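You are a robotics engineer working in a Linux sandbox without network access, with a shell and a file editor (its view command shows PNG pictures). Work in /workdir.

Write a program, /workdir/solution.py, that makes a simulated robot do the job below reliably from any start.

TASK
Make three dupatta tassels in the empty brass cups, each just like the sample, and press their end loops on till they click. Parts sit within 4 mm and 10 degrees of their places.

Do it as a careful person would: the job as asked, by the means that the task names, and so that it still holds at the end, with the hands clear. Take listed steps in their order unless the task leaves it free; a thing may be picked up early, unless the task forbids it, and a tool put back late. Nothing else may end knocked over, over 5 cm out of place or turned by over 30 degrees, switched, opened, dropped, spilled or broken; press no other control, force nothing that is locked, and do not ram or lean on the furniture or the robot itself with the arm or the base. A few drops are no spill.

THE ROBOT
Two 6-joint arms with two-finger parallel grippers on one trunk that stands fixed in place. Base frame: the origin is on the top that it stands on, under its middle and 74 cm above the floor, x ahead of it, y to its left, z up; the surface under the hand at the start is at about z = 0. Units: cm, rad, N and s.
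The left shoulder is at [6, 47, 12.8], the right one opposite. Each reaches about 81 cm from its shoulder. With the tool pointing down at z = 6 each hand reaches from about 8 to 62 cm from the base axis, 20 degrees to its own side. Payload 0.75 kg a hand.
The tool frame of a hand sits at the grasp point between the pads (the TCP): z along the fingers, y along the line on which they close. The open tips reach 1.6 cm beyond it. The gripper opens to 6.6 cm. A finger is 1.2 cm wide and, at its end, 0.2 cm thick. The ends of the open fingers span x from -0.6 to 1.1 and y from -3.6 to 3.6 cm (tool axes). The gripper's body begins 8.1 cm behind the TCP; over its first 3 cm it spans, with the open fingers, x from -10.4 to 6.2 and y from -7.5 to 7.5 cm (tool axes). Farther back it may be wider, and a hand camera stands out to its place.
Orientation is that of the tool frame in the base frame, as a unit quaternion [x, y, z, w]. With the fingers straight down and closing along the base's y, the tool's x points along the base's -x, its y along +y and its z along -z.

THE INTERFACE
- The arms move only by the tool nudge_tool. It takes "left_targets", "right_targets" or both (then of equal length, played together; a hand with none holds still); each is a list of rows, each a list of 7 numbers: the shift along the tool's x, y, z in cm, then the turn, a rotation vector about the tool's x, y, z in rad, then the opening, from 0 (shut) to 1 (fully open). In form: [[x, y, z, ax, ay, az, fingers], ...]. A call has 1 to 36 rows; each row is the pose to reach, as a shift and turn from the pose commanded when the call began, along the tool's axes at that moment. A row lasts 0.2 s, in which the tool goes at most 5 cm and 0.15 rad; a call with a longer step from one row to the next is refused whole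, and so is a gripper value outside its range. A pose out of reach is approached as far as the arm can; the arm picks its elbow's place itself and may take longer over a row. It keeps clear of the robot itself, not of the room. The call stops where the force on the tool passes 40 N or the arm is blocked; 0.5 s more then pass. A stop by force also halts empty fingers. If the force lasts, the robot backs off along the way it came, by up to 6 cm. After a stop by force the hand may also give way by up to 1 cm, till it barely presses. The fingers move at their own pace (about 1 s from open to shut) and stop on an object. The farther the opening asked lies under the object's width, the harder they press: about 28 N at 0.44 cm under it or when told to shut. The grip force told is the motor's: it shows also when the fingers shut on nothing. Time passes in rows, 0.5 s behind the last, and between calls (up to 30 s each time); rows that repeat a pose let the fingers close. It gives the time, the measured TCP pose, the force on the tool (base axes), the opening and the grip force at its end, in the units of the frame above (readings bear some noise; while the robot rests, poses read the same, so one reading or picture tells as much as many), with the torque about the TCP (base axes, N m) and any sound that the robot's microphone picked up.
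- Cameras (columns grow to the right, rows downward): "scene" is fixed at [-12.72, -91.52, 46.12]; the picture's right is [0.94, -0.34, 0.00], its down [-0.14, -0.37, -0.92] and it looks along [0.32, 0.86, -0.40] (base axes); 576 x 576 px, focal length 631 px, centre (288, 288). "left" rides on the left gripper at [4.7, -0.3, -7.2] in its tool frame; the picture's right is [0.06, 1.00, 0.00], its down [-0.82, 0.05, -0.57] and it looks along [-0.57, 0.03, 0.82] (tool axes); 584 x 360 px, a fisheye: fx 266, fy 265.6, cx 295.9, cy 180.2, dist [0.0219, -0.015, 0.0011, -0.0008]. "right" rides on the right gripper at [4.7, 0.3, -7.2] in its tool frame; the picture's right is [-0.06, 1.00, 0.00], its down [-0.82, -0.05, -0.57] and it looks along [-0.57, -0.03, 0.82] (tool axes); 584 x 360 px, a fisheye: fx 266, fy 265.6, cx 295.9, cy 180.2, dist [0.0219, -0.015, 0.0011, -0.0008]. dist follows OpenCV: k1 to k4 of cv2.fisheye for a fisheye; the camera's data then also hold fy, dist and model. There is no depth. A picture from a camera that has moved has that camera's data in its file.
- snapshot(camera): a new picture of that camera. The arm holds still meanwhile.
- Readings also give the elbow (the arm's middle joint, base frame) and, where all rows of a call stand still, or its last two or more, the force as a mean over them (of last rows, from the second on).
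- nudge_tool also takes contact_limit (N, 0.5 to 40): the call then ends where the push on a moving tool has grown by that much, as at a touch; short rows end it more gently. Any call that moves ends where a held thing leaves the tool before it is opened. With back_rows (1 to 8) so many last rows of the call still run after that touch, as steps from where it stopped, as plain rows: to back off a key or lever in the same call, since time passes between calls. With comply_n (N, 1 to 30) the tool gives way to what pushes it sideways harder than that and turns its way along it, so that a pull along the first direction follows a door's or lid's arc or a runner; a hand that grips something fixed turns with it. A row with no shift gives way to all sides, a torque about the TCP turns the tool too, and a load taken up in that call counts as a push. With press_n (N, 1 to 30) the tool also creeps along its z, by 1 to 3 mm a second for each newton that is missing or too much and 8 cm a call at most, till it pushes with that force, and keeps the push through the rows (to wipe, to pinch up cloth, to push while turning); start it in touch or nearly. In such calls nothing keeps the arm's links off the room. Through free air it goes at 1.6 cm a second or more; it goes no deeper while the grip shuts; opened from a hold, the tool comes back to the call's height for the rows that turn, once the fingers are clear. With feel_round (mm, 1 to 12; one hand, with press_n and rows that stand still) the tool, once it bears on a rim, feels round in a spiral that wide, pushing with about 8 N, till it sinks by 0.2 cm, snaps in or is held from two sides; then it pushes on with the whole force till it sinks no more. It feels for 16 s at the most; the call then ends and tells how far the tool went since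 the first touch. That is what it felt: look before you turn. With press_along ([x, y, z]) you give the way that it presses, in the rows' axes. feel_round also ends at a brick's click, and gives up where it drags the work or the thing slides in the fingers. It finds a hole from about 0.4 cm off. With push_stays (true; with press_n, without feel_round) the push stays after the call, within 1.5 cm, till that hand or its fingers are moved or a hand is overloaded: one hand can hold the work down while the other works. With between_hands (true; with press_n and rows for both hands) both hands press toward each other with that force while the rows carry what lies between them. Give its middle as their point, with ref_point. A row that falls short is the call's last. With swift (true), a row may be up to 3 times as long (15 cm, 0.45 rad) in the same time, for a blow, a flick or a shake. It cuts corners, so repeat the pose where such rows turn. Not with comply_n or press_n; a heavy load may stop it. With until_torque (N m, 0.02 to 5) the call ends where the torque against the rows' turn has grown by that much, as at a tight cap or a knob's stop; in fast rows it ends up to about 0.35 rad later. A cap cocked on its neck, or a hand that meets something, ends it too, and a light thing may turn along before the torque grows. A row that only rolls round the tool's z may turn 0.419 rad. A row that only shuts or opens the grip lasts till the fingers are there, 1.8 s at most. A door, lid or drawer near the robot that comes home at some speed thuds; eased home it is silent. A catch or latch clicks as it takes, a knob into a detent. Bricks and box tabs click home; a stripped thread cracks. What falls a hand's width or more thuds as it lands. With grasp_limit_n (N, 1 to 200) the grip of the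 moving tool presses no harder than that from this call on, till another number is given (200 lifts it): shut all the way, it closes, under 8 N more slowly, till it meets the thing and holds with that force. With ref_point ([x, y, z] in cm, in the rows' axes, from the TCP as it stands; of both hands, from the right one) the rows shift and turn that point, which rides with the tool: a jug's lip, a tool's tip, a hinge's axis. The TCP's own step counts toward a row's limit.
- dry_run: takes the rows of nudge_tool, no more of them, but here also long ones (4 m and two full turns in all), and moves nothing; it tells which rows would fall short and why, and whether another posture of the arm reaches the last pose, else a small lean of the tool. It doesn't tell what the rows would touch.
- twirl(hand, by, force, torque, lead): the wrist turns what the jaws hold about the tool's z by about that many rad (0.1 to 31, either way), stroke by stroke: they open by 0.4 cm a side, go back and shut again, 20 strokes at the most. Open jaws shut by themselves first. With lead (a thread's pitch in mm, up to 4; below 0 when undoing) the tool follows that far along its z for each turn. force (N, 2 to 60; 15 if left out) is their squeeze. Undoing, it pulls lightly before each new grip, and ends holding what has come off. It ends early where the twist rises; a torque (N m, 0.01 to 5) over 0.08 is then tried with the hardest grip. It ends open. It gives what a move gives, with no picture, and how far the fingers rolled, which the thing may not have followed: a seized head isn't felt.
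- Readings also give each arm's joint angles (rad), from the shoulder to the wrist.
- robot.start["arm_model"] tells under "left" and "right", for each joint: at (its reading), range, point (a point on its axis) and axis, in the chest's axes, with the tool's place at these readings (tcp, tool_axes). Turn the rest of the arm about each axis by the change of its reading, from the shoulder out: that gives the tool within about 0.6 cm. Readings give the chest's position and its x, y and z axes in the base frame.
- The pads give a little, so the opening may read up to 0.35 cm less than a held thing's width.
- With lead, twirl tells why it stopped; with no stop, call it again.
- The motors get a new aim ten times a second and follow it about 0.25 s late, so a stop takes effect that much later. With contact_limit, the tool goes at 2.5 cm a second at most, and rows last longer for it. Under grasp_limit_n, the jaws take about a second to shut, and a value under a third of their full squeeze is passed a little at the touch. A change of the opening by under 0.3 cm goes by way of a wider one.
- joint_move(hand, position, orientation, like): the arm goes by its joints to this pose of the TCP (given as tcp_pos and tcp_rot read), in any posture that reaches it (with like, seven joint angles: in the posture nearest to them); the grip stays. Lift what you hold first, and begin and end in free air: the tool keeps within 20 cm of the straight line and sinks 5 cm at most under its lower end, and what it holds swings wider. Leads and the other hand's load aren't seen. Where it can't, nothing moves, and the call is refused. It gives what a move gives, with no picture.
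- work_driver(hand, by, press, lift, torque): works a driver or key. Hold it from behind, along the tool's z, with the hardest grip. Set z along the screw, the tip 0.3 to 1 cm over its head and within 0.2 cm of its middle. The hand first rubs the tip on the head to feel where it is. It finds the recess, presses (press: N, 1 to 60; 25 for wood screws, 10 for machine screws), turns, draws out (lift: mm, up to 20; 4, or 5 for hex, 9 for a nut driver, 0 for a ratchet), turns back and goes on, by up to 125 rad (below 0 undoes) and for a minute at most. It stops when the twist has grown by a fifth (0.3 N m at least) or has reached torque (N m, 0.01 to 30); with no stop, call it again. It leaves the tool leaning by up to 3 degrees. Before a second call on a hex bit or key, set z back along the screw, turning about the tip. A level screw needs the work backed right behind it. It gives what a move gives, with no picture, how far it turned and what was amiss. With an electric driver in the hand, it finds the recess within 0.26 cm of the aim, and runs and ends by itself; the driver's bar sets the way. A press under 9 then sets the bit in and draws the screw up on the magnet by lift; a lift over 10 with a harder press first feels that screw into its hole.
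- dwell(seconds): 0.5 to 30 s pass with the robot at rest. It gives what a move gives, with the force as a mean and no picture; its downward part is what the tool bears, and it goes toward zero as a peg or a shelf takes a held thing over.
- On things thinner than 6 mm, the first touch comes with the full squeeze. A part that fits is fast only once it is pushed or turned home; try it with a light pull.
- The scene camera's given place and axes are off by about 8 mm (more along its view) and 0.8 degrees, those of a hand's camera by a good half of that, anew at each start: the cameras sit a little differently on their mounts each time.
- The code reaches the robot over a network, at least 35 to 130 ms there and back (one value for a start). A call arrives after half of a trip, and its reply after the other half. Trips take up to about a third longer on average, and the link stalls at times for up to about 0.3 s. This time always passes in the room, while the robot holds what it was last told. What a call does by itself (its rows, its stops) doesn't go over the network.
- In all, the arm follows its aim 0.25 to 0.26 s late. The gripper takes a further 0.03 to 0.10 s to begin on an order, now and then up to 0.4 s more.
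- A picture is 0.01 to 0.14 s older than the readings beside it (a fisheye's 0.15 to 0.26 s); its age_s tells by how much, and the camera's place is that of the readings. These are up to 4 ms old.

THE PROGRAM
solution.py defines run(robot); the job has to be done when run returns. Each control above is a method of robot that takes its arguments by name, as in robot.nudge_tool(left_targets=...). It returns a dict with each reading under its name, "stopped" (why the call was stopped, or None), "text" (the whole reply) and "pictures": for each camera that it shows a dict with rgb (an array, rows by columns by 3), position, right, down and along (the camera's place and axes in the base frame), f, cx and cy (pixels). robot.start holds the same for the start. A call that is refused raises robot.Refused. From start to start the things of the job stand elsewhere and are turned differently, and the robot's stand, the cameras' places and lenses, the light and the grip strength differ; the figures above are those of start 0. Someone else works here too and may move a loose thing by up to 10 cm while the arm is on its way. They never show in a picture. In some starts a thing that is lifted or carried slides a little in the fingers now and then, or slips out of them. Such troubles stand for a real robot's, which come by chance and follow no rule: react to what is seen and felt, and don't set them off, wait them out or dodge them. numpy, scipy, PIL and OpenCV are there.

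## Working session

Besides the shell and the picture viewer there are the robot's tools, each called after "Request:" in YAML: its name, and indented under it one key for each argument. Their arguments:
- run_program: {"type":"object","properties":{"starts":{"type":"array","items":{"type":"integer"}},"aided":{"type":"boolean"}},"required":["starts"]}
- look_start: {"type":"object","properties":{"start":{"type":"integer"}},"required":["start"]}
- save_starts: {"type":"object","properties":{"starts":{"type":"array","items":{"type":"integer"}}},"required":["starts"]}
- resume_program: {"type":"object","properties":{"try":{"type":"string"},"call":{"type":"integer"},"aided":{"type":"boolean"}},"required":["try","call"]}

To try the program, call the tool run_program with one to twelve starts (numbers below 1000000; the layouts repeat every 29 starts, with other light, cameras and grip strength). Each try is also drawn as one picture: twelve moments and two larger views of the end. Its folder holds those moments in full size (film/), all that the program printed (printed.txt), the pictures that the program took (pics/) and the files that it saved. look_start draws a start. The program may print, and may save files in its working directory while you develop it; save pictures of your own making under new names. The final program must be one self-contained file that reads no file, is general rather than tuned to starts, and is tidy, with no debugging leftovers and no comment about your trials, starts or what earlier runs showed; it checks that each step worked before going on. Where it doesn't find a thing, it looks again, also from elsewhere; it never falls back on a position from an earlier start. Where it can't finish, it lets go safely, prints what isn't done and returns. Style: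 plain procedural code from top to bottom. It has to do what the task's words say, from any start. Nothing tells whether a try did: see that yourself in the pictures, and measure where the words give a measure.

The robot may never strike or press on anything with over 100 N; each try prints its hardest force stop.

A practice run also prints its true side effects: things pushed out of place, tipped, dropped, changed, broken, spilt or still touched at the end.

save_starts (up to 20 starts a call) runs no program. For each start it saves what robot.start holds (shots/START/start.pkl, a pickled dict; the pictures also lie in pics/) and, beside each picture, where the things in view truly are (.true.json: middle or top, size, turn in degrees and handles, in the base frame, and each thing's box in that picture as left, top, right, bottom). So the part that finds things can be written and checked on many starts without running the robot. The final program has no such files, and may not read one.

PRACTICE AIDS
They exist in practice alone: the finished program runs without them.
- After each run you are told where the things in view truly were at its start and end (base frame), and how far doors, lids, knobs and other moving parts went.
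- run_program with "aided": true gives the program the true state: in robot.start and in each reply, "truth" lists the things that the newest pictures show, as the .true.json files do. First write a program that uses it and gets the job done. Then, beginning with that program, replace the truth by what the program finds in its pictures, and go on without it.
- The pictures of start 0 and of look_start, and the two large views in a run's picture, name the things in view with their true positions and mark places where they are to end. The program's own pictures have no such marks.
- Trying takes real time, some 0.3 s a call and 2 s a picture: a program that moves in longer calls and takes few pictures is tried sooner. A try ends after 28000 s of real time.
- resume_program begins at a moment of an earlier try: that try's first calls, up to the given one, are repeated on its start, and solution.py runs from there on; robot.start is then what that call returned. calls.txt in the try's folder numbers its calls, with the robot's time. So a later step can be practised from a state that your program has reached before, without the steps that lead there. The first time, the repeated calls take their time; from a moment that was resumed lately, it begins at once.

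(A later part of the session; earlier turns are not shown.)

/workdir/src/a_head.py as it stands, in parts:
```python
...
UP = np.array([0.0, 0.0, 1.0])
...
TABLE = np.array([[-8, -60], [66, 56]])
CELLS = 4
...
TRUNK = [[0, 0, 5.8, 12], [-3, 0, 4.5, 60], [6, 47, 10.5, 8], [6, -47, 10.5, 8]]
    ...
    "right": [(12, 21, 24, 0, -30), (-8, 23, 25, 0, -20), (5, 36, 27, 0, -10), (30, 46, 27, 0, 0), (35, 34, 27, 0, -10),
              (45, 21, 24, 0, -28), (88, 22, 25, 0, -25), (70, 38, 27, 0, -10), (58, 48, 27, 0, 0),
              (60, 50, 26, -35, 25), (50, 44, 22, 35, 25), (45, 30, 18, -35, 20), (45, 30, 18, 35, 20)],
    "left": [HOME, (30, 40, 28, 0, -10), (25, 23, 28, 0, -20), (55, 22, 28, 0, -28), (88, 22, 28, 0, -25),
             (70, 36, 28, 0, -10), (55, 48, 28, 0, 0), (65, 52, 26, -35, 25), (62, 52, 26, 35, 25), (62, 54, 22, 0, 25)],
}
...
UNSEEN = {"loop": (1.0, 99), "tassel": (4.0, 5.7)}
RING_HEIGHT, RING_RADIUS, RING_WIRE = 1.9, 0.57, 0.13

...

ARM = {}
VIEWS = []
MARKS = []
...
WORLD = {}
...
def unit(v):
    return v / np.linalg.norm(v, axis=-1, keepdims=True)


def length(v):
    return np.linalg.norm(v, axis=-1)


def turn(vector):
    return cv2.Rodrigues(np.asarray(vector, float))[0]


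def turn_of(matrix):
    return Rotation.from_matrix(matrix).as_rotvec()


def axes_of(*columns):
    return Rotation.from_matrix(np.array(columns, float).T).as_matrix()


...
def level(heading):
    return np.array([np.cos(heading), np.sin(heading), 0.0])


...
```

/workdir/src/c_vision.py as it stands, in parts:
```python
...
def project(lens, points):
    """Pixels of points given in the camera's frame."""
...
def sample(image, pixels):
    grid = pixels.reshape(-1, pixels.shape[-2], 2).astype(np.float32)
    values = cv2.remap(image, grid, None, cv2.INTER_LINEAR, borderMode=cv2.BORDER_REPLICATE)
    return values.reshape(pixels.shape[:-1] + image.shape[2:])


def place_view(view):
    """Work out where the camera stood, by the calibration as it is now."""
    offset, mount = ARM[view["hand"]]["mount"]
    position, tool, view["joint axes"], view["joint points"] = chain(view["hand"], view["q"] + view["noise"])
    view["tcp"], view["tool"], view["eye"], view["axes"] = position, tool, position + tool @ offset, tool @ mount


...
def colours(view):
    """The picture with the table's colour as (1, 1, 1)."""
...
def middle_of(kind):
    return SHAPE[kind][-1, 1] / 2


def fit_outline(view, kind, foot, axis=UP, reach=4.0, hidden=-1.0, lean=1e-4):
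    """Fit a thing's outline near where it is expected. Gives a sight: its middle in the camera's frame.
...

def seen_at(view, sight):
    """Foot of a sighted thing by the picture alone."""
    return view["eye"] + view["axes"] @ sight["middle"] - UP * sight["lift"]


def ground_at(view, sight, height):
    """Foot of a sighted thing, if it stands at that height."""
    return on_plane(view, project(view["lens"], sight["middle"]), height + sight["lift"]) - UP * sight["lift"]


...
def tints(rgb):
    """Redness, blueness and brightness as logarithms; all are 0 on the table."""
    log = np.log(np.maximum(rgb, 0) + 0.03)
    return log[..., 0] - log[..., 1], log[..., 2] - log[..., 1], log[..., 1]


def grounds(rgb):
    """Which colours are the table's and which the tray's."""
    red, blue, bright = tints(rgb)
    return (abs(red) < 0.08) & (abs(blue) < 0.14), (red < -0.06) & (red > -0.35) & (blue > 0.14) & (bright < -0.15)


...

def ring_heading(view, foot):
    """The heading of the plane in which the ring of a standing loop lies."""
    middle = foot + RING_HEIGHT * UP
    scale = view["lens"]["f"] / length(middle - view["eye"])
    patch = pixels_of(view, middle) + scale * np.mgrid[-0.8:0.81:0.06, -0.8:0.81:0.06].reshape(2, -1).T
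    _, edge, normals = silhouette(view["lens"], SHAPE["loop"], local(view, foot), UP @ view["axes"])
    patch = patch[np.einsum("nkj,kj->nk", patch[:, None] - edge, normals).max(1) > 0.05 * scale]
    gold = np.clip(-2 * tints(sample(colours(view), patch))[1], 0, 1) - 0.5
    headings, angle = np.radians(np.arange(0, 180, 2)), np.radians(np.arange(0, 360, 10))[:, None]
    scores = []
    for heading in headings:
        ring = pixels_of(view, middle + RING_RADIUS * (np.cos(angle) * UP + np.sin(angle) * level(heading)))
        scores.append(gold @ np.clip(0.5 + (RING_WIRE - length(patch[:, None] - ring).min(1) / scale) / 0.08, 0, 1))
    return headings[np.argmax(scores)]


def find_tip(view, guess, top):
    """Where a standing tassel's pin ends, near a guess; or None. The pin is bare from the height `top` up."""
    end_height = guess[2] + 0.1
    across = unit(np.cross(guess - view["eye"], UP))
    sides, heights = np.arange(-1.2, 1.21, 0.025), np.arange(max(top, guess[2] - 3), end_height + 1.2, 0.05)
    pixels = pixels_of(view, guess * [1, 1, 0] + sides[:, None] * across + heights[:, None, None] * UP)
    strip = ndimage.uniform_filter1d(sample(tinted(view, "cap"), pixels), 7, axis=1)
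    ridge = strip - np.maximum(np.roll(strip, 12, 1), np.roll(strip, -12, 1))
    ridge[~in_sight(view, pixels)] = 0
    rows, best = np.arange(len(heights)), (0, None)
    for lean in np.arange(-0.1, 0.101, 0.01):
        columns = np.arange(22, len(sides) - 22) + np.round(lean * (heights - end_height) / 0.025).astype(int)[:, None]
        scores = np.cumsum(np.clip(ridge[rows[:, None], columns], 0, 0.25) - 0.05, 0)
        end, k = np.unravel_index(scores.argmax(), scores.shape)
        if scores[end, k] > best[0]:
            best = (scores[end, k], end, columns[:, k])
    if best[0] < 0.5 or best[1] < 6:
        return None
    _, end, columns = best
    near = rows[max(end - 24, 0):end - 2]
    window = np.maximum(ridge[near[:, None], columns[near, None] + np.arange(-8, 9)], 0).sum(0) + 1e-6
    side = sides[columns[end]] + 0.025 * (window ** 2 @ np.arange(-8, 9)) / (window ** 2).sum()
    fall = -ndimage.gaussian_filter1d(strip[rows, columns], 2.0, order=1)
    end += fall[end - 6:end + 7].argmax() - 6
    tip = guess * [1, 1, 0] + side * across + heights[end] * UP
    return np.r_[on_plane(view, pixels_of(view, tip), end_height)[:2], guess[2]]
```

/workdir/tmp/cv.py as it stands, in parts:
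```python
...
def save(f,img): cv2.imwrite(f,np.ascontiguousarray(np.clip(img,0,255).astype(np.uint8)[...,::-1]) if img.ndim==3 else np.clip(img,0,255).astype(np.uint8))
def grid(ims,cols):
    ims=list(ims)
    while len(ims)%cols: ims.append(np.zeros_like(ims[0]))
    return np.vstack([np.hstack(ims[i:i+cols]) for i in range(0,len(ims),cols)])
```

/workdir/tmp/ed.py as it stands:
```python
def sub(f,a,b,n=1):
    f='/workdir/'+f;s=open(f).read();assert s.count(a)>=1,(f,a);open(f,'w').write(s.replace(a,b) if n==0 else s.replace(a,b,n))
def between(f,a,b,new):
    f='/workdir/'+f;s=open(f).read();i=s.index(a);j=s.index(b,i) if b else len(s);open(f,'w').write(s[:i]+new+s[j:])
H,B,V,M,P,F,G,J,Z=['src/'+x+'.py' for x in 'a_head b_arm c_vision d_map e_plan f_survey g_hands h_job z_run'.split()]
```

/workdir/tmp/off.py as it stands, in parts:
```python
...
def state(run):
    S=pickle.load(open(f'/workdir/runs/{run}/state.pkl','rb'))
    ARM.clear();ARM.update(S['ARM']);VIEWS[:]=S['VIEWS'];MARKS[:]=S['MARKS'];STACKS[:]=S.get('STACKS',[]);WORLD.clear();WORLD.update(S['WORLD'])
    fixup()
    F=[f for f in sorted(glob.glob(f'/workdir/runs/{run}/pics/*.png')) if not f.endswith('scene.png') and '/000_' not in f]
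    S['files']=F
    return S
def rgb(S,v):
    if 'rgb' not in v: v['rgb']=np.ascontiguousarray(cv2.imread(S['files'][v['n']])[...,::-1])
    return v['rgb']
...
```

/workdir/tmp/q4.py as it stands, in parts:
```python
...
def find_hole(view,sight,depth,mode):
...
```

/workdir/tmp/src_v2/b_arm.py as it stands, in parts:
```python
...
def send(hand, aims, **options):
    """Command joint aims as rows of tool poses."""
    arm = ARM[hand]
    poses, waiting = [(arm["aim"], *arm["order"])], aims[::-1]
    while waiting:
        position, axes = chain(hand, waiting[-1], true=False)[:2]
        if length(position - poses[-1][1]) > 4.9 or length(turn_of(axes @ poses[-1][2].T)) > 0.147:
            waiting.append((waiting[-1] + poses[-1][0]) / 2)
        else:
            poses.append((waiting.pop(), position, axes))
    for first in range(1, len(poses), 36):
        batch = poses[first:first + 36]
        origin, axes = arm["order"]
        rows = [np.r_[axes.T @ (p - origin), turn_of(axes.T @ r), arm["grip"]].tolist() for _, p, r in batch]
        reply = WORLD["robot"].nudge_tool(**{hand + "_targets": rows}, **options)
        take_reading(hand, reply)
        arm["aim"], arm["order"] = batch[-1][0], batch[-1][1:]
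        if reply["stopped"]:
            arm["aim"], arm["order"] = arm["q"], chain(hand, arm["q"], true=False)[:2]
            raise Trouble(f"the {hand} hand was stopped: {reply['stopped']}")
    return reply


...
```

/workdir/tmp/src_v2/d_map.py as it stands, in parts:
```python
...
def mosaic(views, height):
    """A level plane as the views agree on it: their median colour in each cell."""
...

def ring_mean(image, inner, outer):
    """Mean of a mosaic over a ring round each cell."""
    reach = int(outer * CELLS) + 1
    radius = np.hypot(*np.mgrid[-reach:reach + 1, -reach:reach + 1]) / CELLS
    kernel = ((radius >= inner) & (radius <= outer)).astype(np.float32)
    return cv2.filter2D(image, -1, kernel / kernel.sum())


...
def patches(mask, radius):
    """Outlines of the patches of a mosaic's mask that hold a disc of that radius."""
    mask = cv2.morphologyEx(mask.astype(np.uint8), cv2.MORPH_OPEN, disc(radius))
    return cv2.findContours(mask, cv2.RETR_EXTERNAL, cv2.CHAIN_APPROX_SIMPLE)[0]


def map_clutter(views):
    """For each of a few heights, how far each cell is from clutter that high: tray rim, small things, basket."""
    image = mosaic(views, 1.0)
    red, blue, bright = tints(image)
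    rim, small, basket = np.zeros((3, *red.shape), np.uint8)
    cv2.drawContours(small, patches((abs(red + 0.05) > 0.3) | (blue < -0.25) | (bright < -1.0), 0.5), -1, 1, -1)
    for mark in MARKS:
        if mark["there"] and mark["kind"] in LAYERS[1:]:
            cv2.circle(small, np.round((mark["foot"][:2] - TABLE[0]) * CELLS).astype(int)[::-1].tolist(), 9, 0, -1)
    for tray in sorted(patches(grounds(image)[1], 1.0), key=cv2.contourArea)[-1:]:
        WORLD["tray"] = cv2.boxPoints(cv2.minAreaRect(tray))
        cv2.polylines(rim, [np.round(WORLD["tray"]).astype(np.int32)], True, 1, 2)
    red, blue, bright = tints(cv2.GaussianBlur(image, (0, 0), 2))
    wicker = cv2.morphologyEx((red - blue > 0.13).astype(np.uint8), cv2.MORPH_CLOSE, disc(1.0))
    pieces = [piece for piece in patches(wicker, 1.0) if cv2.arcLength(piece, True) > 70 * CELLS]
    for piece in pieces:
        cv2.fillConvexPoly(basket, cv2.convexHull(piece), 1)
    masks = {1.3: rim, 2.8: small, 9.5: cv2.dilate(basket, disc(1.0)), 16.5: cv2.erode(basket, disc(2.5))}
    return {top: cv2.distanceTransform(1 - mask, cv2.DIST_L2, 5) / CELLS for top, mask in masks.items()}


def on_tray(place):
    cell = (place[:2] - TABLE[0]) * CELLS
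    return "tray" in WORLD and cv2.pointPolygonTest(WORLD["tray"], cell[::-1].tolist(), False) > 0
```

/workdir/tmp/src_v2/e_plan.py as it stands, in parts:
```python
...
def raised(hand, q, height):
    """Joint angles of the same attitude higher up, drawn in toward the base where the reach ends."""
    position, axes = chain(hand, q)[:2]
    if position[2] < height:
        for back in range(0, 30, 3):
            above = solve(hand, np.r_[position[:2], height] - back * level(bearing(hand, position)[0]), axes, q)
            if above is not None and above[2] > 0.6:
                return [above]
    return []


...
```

```bash
cd /workdir; sed -n 1,140p runs/010_start22/out.txt | cut -c1-220; tail -3 runs/010_start22/out.txt
```

```text
[('cap', 13, array([40.74, -9.32,  0.37])), ('cap', 12, array([49.65,  7.31, -0.02])), ('bead', 12, array([ 26.13, -14.92,   0.42])), ('loop', 12, array([ 30.18, -15.9 ,   0.41])), ('bead', 12, array([40.03, 16.68,  0.02
MOVE tassel [33.93 47.    0.8 ] to [32.54  3.14  1.8 ] left 18 rooms 1.3 3.9 headings [-15.   -58.82] 71.3 call 52 pic 23
travel left 11 3.0 2
   sight tassel (1.0, 0.42, 0.009, array([ 0.96,  0.32, -1.19], dtype=float32))
  located [ 0.05 -0.11 -0.  ] | T-e [-0.28 -0.19 -0.05] tilt 0
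   sight tassel (0.92, 0.46, 0.037, array([ 0.86,  0.27, -1.29], dtype=float32))
  located [-0.01  0.03  0.  ] | T-e [-0.27 -0.22 -0.05] tilt 0
   sink [-0.03  0.1   0.15] 0
   sink [-0.02 -0.04  0.01] 0.01
   sight tassel (0.92, 0.45, 0.042, array([ 0.78,  0.24, -1.41], dtype=float32))
  located [ 0.03 -0.06  0.  ] | T-e [-0.3  -0.16 -0.05] tilt 0
  gripped 1.73 32.8 off [-0.06 -0.06 -0.04] moved [ 0.    0.05 -0.07]
  grasp | T-e [-0.22 -0.11  0.02] tilt 0
  load [-0.06  0.01 -0.03] by size [-0.06  0.01 -0.03] lean [-0.17  0.19  0.06] match 0.93 width 1.73 | T-e [-0.29 -0.16  0.07] tilt 0
travel left 44 1.0 4
  load [0.   0.   0.01] by size [0.   0.   0.01] lean [-0.45  0.16  0.15] match 0.98 width 1.73 | T-e [-0.27  0.06  0.09] tilt 0
  rim (array([ 0.  ,  0.08, -0.  ]), 0.28714243)
   sink [-0.   -0.01  0.52] 0.07
   sink [-0.01 -0.04  0.17] 0.01
   sink [ 0.05  0.1  -0.01] 0.0
   centre [ 0.03  0.11 -0.19]
   centre [ 0.07  0.05 -0.27]
   centre [ 0.07  0.04 -0.3 ]
   centre [ 0.05  0.01 -0.31]
  hover [ 0.05  0.01 -0.31] | T-e [-0.18  0.06  0.06] tilt 0
   sink [ 0.04 -0.11  0.7 ] 0.21
   sink [ 0.07 -0.15  0.62] 0.39
   sink [ 0.08 -0.15  0.6 ] 0.59
  MISSED [ 0.08 -0.15  2.  ] | T-e [-0.19  0.07  0.15] tilt 1
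  load [-0.05  0.    0.01] by size [-0.05  0.    0.01] lean [ 0.64  0.15 -0.2 ] match 0.93 width 1.73 | T-e [-0.23  0.07  0.13] tilt 0
  rim (array([ 0.03,  0.05, -0.  ]), 0.27867132)
   sink [ 0.02 -0.03  0.36] 0.05
   sink [0.06 0.04 0.12] 0.1
   centre [ 0.03 -0.    0.01]
  hover [ 0.03 -0.    0.01] | T-e [-0.3   0.1   0.04] tilt 1
   sink [ 0.02 -0.05  0.93] 0.13
   sink [ 0.05 -0.05  0.7 ] 0.17
   sink [ 0.05 -0.06  0.68] 0.41
   sink [ 0.07 -0.09  0.59] 0.54
  MISSED [ 0.07 -0.09  1.99] | T-e [-0.22  0.16  0.06] tilt 2
  load [-0.   -0.    0.01] by size [-0.   -0.    0.01] lean [ 0.58  0.04 -0.18] match 0.94 width 1.73 | T-e [-0.21  0.07  0.16] tilt 0
  rim None
   sink [0.08 0.04 0.45] 0.09
   sink [0.08 0.05 0.2 ] 0.12
   sink [-0.12 -0.07 -0.03] 0.07
   centre [ 0.01  0.01 -0.01]
  hover [ 0.01  0.01 -0.01] | T-e [-0.32  0.13  0.06] tilt 2
   sink [ 0.06 -0.04  0.99] 0.2
   sink [ 0.03 -0.03  0.83] 0.3
   sink [ 0.09 -0.07  0.79] 0.51
  MISSED [ 0.09 -0.07  2.19] | T-e [-0.29  0.09  0.06] tilt 2
  load [-0.01  0.    0.02] by size [-0.01  0.    0.02] lean [ 0.46  0.16 -0.15] match 0.96 width 1.73 | T-e [-0.23  0.07  0.11] tilt 1
  rim (array([-0.01,  0.05, -0.  ]), 0.3093949)
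   sink [-0.09  0.13  0.1 ] 0
   centre [ 0.18 -0.09  0.06]
   centre [ 0.05  0.04 -0.02]
   centre [-0.07 -0.04 -0.05]
   centre [ 0.07  0.07 -0.1 ]
  hover [ 0.07  0.07 -0.1 ] | T-e [-0.3   0.07  0.15] tilt 1
   sink [-0.08 -0.15  0.75] 0.05
   sink [-0.    0.04  0.5 ] 0.08
   sink [0.08 0.07 0.06] 0
   sink [0.08 0.01 0.41] 0.04
   sink [0.06 0.   0.08] 0.01
   sink [-0.    0.05  0.02] 0.02
  seated [-0.    0.05  0.02] | T-e [-0.25  0.14  0.13] tilt 1
   sight tassel (1.0, 0.45, 0.011, array([ 0.86,  0.28, -1.12], dtype=float32))
  located [ 0.08 -0.07 -0.  ] | T-e [-0.12 -0.07 -0.05] tilt 0
MOVE tassel [33.89 41.14  0.8 ] to [32.56 10.15  1.8 ] left 18 rooms 2.1 3.9 headings [-26.87 -54.21] 157.8 call 114 pic 32
travel left 27 1.7 3
   sight tassel (1.0, 0.45, 0.007, array([ 0.94,  0.29, -1.2 ], dtype=float32))
  located [ 0.09 -0.1  -0.  ] | T-e [-0.29 -0.14 -0.05] tilt 0
   sight tassel (0.94, 0.45, 0.021, array([ 0.88,  0.29, -1.26], dtype=float32))
  located [ 0.03  0.01 -0.  ] | T-e [-0.32 -0.15 -0.05] tilt 0
   sink [ 0.07 -0.12  0.26] 0.01
   sink [-0.04  0.15  0.02] 0.03
   centre [-0.05  0.   -0.06]
   sight tassel (0.94, 0.44, 0.03, array([ 0.79,  0.26, -1.38], dtype=float32))
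  located [ 0.06 -0.02  0.  ] | T-e [-0.37 -0.13 -0.05] tilt 0
  gripped 1.74 32.8 off [-0.14  0.06 -0.04] moved [-0.02 -0.01 -0.02]
  grasp | T-e [-0.35 -0.11 -0.03] tilt 0
  load [ 0.05  0.01 -0.04] by size [ 0.05  0.01 -0.04] lean [-1.02 -0.14  0.34] match 0.96 width 1.74 | T-e [-0.36 -0.04 -0.  ] tilt 0
travel left 32 1.0 4
  load [ 0.02 -0.01 -0.02] by size [ 0.02 -0.01 -0.02] lean [-0.97 -0.08  0.32] match 0.96 width 1.74 | T-e [-0.25 -0.02 -0.01] tilt 0
  rim (array([ 0.  ,  0.02, -0.  ]), 0.26019177)
   sink [-0.02 -0.01  0.21] 0
   sink [-0.13 -0.04  0.02] 0.02
   centre [ 0.1   0.1  -0.19]
   centre [ 0.08  0.06 -0.2 ]
   centre [-0.15 -0.1  -0.2 ]
   centre [-0.13 -0.05 -0.22]
  hover [-0.13 -0.05 -0.22] | T-e [-0.27 -0.03 -0.03] tilt 0
   sink [-0.02  0.03  0.8 ] 0.21
   sink [ 0.11 -0.15  0.63] 0.3
   sink [ 0.11 -0.08  0.46] 0.37
   sink [ 0.11 -0.05  0.37] 0.51
  MISSED [ 0.11 -0.05  1.77] | T-e [-0.25 -0.04 -0.02] tilt 0
  load [-0.09 -0.01  0.06] by size [-0.09 -0.01  0.06] lean [ 0.75  0.14 -0.24] match 0.96 width 1.74 | T-e [-0.21  0.07  0.02] tilt 2
  rim (array([-0.02,  0.02, -0.  ]), 0.26451576)
   sink [0.   0.03 0.51] 0.11
   sink [ 0.05 -0.01  0.21] 0.09
   sink [ 0.02  0.   -0.15] 0
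  hover [ 0.02  0.   -0.15] | T-e [-0.28  0.14  0.  ] tilt 2
   sink [-0.05 -0.07  0.72] 0.07
   sink [0.1  0.   0.49] 0.13
   sink [ 0.06 -0.08  0.32] 0.24
   sink [ 0.06 -0.05  0.12] 0.28
   sink [ 0.09 -0.01  0.05] 0.28
   sink [ 0.09 -0.01  0.34] 0.17
   sink [ 0.1  -0.03  0.18] 0.29
   sink [ 0.07 -0.04  0.09] 0.32
   sink [ 0.07 -0.04 -0.  ] 0.25
  seated [ 0.07 -0.04 -0.  ] | T-e [-0.31  0.14  0.05] tilt 3
   sight tassel (0.89, 0.45, 0.01, array([ 0.88,  0.27, -1.27], dtype=float32))
  located [ 0.1  -0.15 -0.  ] | T-e [-0.17 -0.   -0.05] tilt 0
MOVE tassel [33.89 35.26  0.8 ] to [32.56 17.15  1.8 ] left 18 rooms 2.9 3.9 headings [-22.83 -48.33] 207.1 call 158 pic 39
travel left 19 1.8 3
   sight tassel (1.0, 0.42, 0.006, array([ 0.91,  0.29, -1.16], dtype=float32))
  located [ 0.07 -0.01 -0.  ] | T-e [-0.27 -0.15 -0.05] tilt 0
   sight tassel (0.95, 0.46, 0.026, array([ 0.89,  0.28, -1.25], dtype=float32))
  located [0.01 0.01 0.  ] | T-e [-0.28 -0.16 -0.05] tilt 0
   sink [0.03 0.04 0.22] 0
   sink [ 0.03 -0.03 -0.01] 0
   sight tassel (0.97, 0.45, 0.036, array([ 0.82,  0.27, -1.35], dtype=float32))
  located [ 0.07 -0.01  0.  ] | T-e [-0.35 -0.15 -0.05] tilt 0
  gripped 1.75 33.1 off [-0.08  0.06 -0.06] moved [-0.03 -0.02 -0.07]
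  grasp | T-e [-0.29 -0.11  0.02] tilt 0
  load [-0.06  0.03 -0.01] by size [-0.06  0.03 -0.01] lean [-1.02 -0.11  0.34] match 0.93 width 1.75 | T-e [-0.27 -0.09  0.05] tilt 0
travel left 15 1.0 4
  load [ 0.03 -0.01 -0.04] by size [ 0.03 -0.01 -0.04] lean [-0.72 -0.1   0.24] match 0.96 width 1.75 | T-e [-0.25 -0.04  0.07] tilt 0
  rim (array([-0.03,  0.04, -0.  ]), 0.2893687)
   sink [-0.04 -0.03  0.33] 0.01
   sink [ 0.07 -0.05  0.  ] 0
   centre [-0.07 -0.05 -0.16]
   centre [ 0.09  0.08 -0.17]
   centre [-0.01  0.03 -0.2 ]
  hover [-0.01  0.03 -0.2 ] | T-e [-0.27 -0.    0.05] tilt 0
   sink [ 0.12 -0.14  0.63] 0.03
   sink [ 0.13 -0.09  0.46] 0.16
   sink [ 0.12 -0.08  0.32] 0.28
travel right 1 22.4 2
DONE
END t 735.9 calls 582 pics 137 cpu 74
```

```bash
cd /workdir; python3 - <<'E'
import re,glob,numpy as np
from collections import defaultdict
D=defaultdict(list)
for f in sorted(glob.glob('runs/010_*/out.txt')):
    kind=None
    for l in open(f):
        if l.startswith(('MOVE','RELAY')): kind=l.split()[1]
        m=re.match(r'  load \[(.*?)\] by size \[(.*?)\] lean \[(.*?)\] match (\S+)',l)
        if m:
            a,b=[np.array(m.group(k).split(),float) for k in(1,2)]
            D[kind].append([np.linalg.norm(a),(b-a)@[-.45,0,.89],float(m.group(4))])
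            if np.linalg.norm(a)>.2: print(f[5:17],kind,l.strip()[:200])
for k,v in D.items():
    v=np.array(v);print(k,len(v),'lat',np.percentile(v[:,0],[50,90,100]).round(2),'depth',np.percentile(v[:,1],[0,10,50,90,100]).round(2),'match',np.percentile(v[:,2],[0,10,50]))
E
grep -n -B12 -A6 STOPPED runs/010_start2/out.txt | cut -c1-200 | head -50
```

```text
010_start0/o tassel load [-0.12  0.01  0.16] by size [-0.12  0.01  0.16] lean [-2.48  1.11  0.89] match 0.8 width 1.73 | T-e [-0.26  0.32  0.03] tilt 1
010_start7/o tassel load [-0.24  0.08  0.25] by size [-0.24  0.08  0.25] lean [-2.62  0.02  1.35] match 0.89 width 1.73 | T-e [0.14 0.28 0.13] tilt 1
tassel 45 lat [0.06 0.15 0.36] depth [0. 0. 0. 0. 0.] match [0.8  0.89 0.95]
cap 38 lat [0.02 0.13 0.18] depth [-0.13 -0.06  0.    0.08  0.16] match [0.68  0.757 0.85 ]
bead 38 lat [0.02 0.11 0.17] depth [-0.29 -0.15 -0.02  0.09  0.12] match [0.84  0.867 0.975]
pearl 16 lat [0.05 0.15 0.19] depth [-0.6  -0.45 -0.11  0.41  0.66] match [0.36  0.375 0.485]
loop 12 lat [0.01 0.05 0.15] depth [-0.09 -0.08  0.17  0.33  0.38] match [0.95  0.964 1.   ]
122-   sight cap (0.95, 1.0, 0.022, array([ 0.17, -0.7 , -0.46], dtype=float32))
123-  located [ 0.   -0.03  0.  ] | T-e [-0.53  0.25 -0.  ] tilt 0
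124-   sight cap (0.9, 1.0, 0.023, array([ 0.16, -0.71, -0.41], dtype=float32))
125-  located [0.01 0.03 0.  ] | T-e [-0.54  0.22 -0.  ] tilt 0
126-   sink [0.03 0.03 0.21] 0
127-   sink [ 0.01  0.12 -0.05] 0
128-   sight cap (0.82, 1.0, 0.02, array([ 0.15, -0.67, -0.48], dtype=float32))
129-  located [ 0.   -0.03 -0.  ] | T-e [-0.54  0.25  0.  ] tilt 0
130-  gripped 2.53 33.1 off [-0.14  0.   -0.01] moved [-0.05 -0.03 -0.01]
131-  grasp | T-e [-0.54  0.27  0.01] tilt 0
132-  load [-0.01  0.01 -0.01] by size [-0.01  0.01 -0.01] lean [ 0. -0. -0.] match 0.79 width 2.53 | T-e [-0.46  0.27  0.08] tilt 0
133-travel left 18 1.7 4
134:STOPPED 175 stopped in row 12 (left hand): the held thing left the tool; the commanded pose is now the measured one
135-TROUBLE the left hand was stopped: stopped in row 12 (left hand): the held thing left the tool; the commanded pose is now the measured one 247.5 call 175 pic 49
136-travel left 8 7.2 2
137-  found cap [28.03 12.1  -0.  ] | T-e [-0.73  0.3   0.1 ] tilt 126
138-travel left 15 13.0 2
139-MOVE cap [40.43 -1.56 -0.04] to [32.81 -2.49  1.8 ] right 10 rooms 1.2 4.2 headings [52.85 58.94] 260.6 call 181 pic 50
140-travel right 29 1.6 3
```

```bash
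cd /workdir; cp -r src tmp/src_v3; cat > tmp/e1.py <<'E'
from ed import *
# geometry
sub(H,'''def axes_of(''','''def swing(a, b):
    """The least turn that brings one direction onto another."""
    normal = np.cross(a, b) + 1e-9
    return turn(unit(normal) * np.arctan2(length(normal), a @ b))


def directions(middle, spread, step):
    """Directions all over a cone, about `step` apart."""
    drop = np.arange(0, 1 - np.cos(spread) + 1e-9, step ** 2 / 2 / np.pi)
    radius, angle = np.sqrt(drop * (2 - drop)), 2.39996 * np.arange(len(drop))
    return np.c_[radius * np.cos(angle), radius * np.sin(angle), 1 - drop] @ swing(UP, middle).T


def axes_of(''')
sub(H,'RING_HEIGHT, RING_RADIUS, RING_WIRE = 1.9, 0.57, 0.13','RING_HEIGHT, RING_RADIUS = 1.85, 0.6')
sub(H,'(58, 48, 27, 0, 0)','(58, 46, 27, 0, 0)');sub(H,'(55, 48, 28, 0, 0)','(55, 45, 28, 0, 0)')
sub(H,'''ARM = {}''','''# The least turn of a part in the fingers that the camera shows for certain.
SURE_TURN = {"tassel": 0.035, "cap": 0.12, "bead": 0.1, "pearl": 0.1, "loop": 0.2}

# With the elbow straighter than this the arm strays from its path, unless the elbow moves slowly.
STRETCHED = 0.65

ARM = {}''')
# elbow
sub(B,'''        if length(position - poses[-1][1]) > 4.9 or length(turn_of(axes @ poses[-1][2].T)) > 0.147:
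''','''        elbows = [waiting[-1][2], poses[-1][0][2]]
        hasty = min(elbows) < STRETCHED - 0.03 and np.ptp(elbows) > 0.025
        if hasty or length(position - poses[-1][1]) > 4.9 or length(turn_of(axes @ poses[-1][2].T)) > 0.147:
''')
sub(P,'above[2] > 0.6:','above[2] > STRETCHED:')
# vision
between(V,'def ring_heading','def find_tip','''def find_hole(view, sight, axes):
    """Of some axes, the one along which a bead's dark hole lies in its bright end, and how plainly."""
    middle, top = sight["middle"], sight["lift"]
    axes = axes[(unit(middle + top * axes) * axes).sum(1) < -0.3]
    if not len(axes):
        return sight["axis"], 0.0
    image = np.log(cv2.GaussianBlur(colours(view)[..., 1], (0, 0), 0.6) + 0.05)
    across, angle = unit(np.cross(axes, middle + 1e-3)), np.arange(12)[:, None] * np.pi / 6
    ring = np.cos(angle) * across[:, None] + np.sin(angle) * np.cross(axes, across)[:, None]
    core, bore, end = (sample(image, project(view["lens"], middle + height * axes[:, None] + radius * ring))
                       for radius, height in ((0.06, top - 0.15), (0.15, top - 0.15), (0.45, top)))
    score = np.sort(end, 1)[:, :6].mean(1) - (core + bore).mean(1) / 2
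    weights = np.maximum(score - score.max() + 0.15 * abs(score.max()) + 0.01, 0) * (axes @ axes[score.argmax()] > 0.97)
    return unit(weights @ axes), score.max()


def find_ring(view, sight, axes):
    """Of some axes, the one that a loop's ring stands on; the direction across the ring; and how plain it is."""
    middle, scale = sight["middle"], view["lens"]["f"] / length(sight["middle"])
    gold = cv2.GaussianBlur(np.clip(-2.5 * tints(colours(view))[1], 0, 1), (0, 0), 0.06 * scale) - 0.5
    cv2.fillConvexPoly(gold, np.round(sight["pixels"]).astype(np.int32), 0)
    side, spin = unit(np.cross(axes, middle + 1e-3)), np.arange(45)[:, None, None] * np.pi / 45
    across, angle = np.cos(spin) * side + np.sin(spin) * np.cross(axes, side), np.arange(25)[:, None] * np.pi / 12
    ring = project(view["lens"], middle + (RING_HEIGHT - sight["lift"] + RING_RADIUS * np.cos(angle)) * axes[:, None]
                   + RING_RADIUS * np.sin(angle) * across[:, :, None])
    score = (sample(gold, ring[:, :, 1:]) * (length(np.diff(ring, axis=2)) / scale + 0.05)).sum(2)
    i, j = np.unravel_index(score.argmax(), score.shape)
    return axes[j], across[i, j], score.max()


def ring_heading(view, sight):
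    """The heading of the plane in which the ring of a standing loop lies."""
    across = view["axes"] @ find_ring(view, sight, sight["axis"][None])[1]
    return np.arctan2(across[1], across[0])


def fit_pose(view, kind, middle, axis):
    """Like fit_outline, for a thing that may have turned about its middle."""
    lift = middle_of(kind)
    if kind in ("tassel", "cap"):
        sights = []
        for start in [axis, *(axis + 0.3 * level(k * np.pi / 2) @ swing(UP, axis).T for k in range(4))]:
            sights.append(fit_outline(view, kind, middle - lift * unit(start), unit(start), reach=14, lean=0.2))
            if sights[0] and sights[0]["match"] > 0.82:
                break
        return max(filter(None, sights), key=lambda sight: sight["match"] + 0.05 * (sight is sights[0]), default=None)
    sight = fit_outline(view, kind, middle - lift * axis, axis, reach=16)
    for spread in (0.7, 0.2):
        if not sight:
            break
        if kind == "loop":
            new, _, score = find_ring(view, sight, directions(sight["axis"], spread, 0.06))
        else:
            new, score = find_hole(view, sight, directions(sight["axis"], spread, 0.03))
        if score > 0.15:
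            foot = view["eye"] + view["axes"] @ (sight["middle"] - lift * new)
            sight = fit_outline(view, kind, foot, view["axes"] @ new)
    return sight


''')
between(V,'def seen_at','def ground_at','')
# map: tray
sub(M,'''    for tray in sorted(patches(grounds(image)[1], 1.0), key=cv2.contourArea)[-1:]:
''','''    bluish = grounds(image)[1].astype(np.uint8)
    for x, y, radius, _ in TRUNK:
        cv2.circle(bluish, cell_of([x, y]), int(CELLS * (radius + 1)), 0, -1)
    for tray in sorted(patches(bluish, 1.5), key=cv2.contourArea)[-1:]:
''')
sub(M,'np.round((mark["foot"][:2] - TABLE[0]) * CELLS).astype(int)[::-1].tolist()','cell_of(mark["foot"])')
sub(M,'''def ring_mean(''','''def cell_of(place):
    """A place as a point of a mosaic, the way OpenCV counts."""
    return np.round((place[:2] - TABLE[0]) * CELLS).astype(int)[::-1].tolist()


def ring_mean(''')
between(M,'def on_tray',None,'''def on_tray(place):
    return "tray" in WORLD and cv2.pointPolygonTest(WORLD["tray"], cell_of(place), False) > 0


''')
E
cd tmp; python3 e1.py
cat > r1.py <<'E'
from off import *
ims=[]
for run in sys.argv[1:]:
    S=state(run);V=S['ALL'][:23]
    for v in V: rgb(S,v);place_view(v)
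    for m in MARKS: m['there']='count' in m
    WORLD['clutter']=map_clutter(V)
    b=WORLD['tray']/CELLS;print(run,length(b[1]-b[0]),length(b[2]-b[1]),b[1]-b[0])
    im=np.clip(mosaic(V,1.0)*170,0,255).astype(np.uint8).copy()
    for top,col in((1.3,(255,0,0)),(2.8,(0,0,255)),(9.5,(0,255,0))):
        d=WORLD['clutter'][top];im[(d>0)&(d<.3)]=col
    ims.append(im[::-1,::-1])
save('/workdir/tmp/a.png',grid(ims,3))
E
rm -f a.png; python3 r1.py 010_start{0,2,5,7,15,22}
```

```text
010_start0 21.749994 24.749994 [  0.   -21.75]
010_start2 24.75 21.75 [24.75  0.  ]
010_start5 21.928307 24.96911 [  0.52 -21.92]
010_start7 25.25 21.75 [25.25  0.  ]
010_start15 24.75 22.0 [24.75  0.  ]
010_start22 24.354115 21.841743 [24.25 -2.2 ]
```

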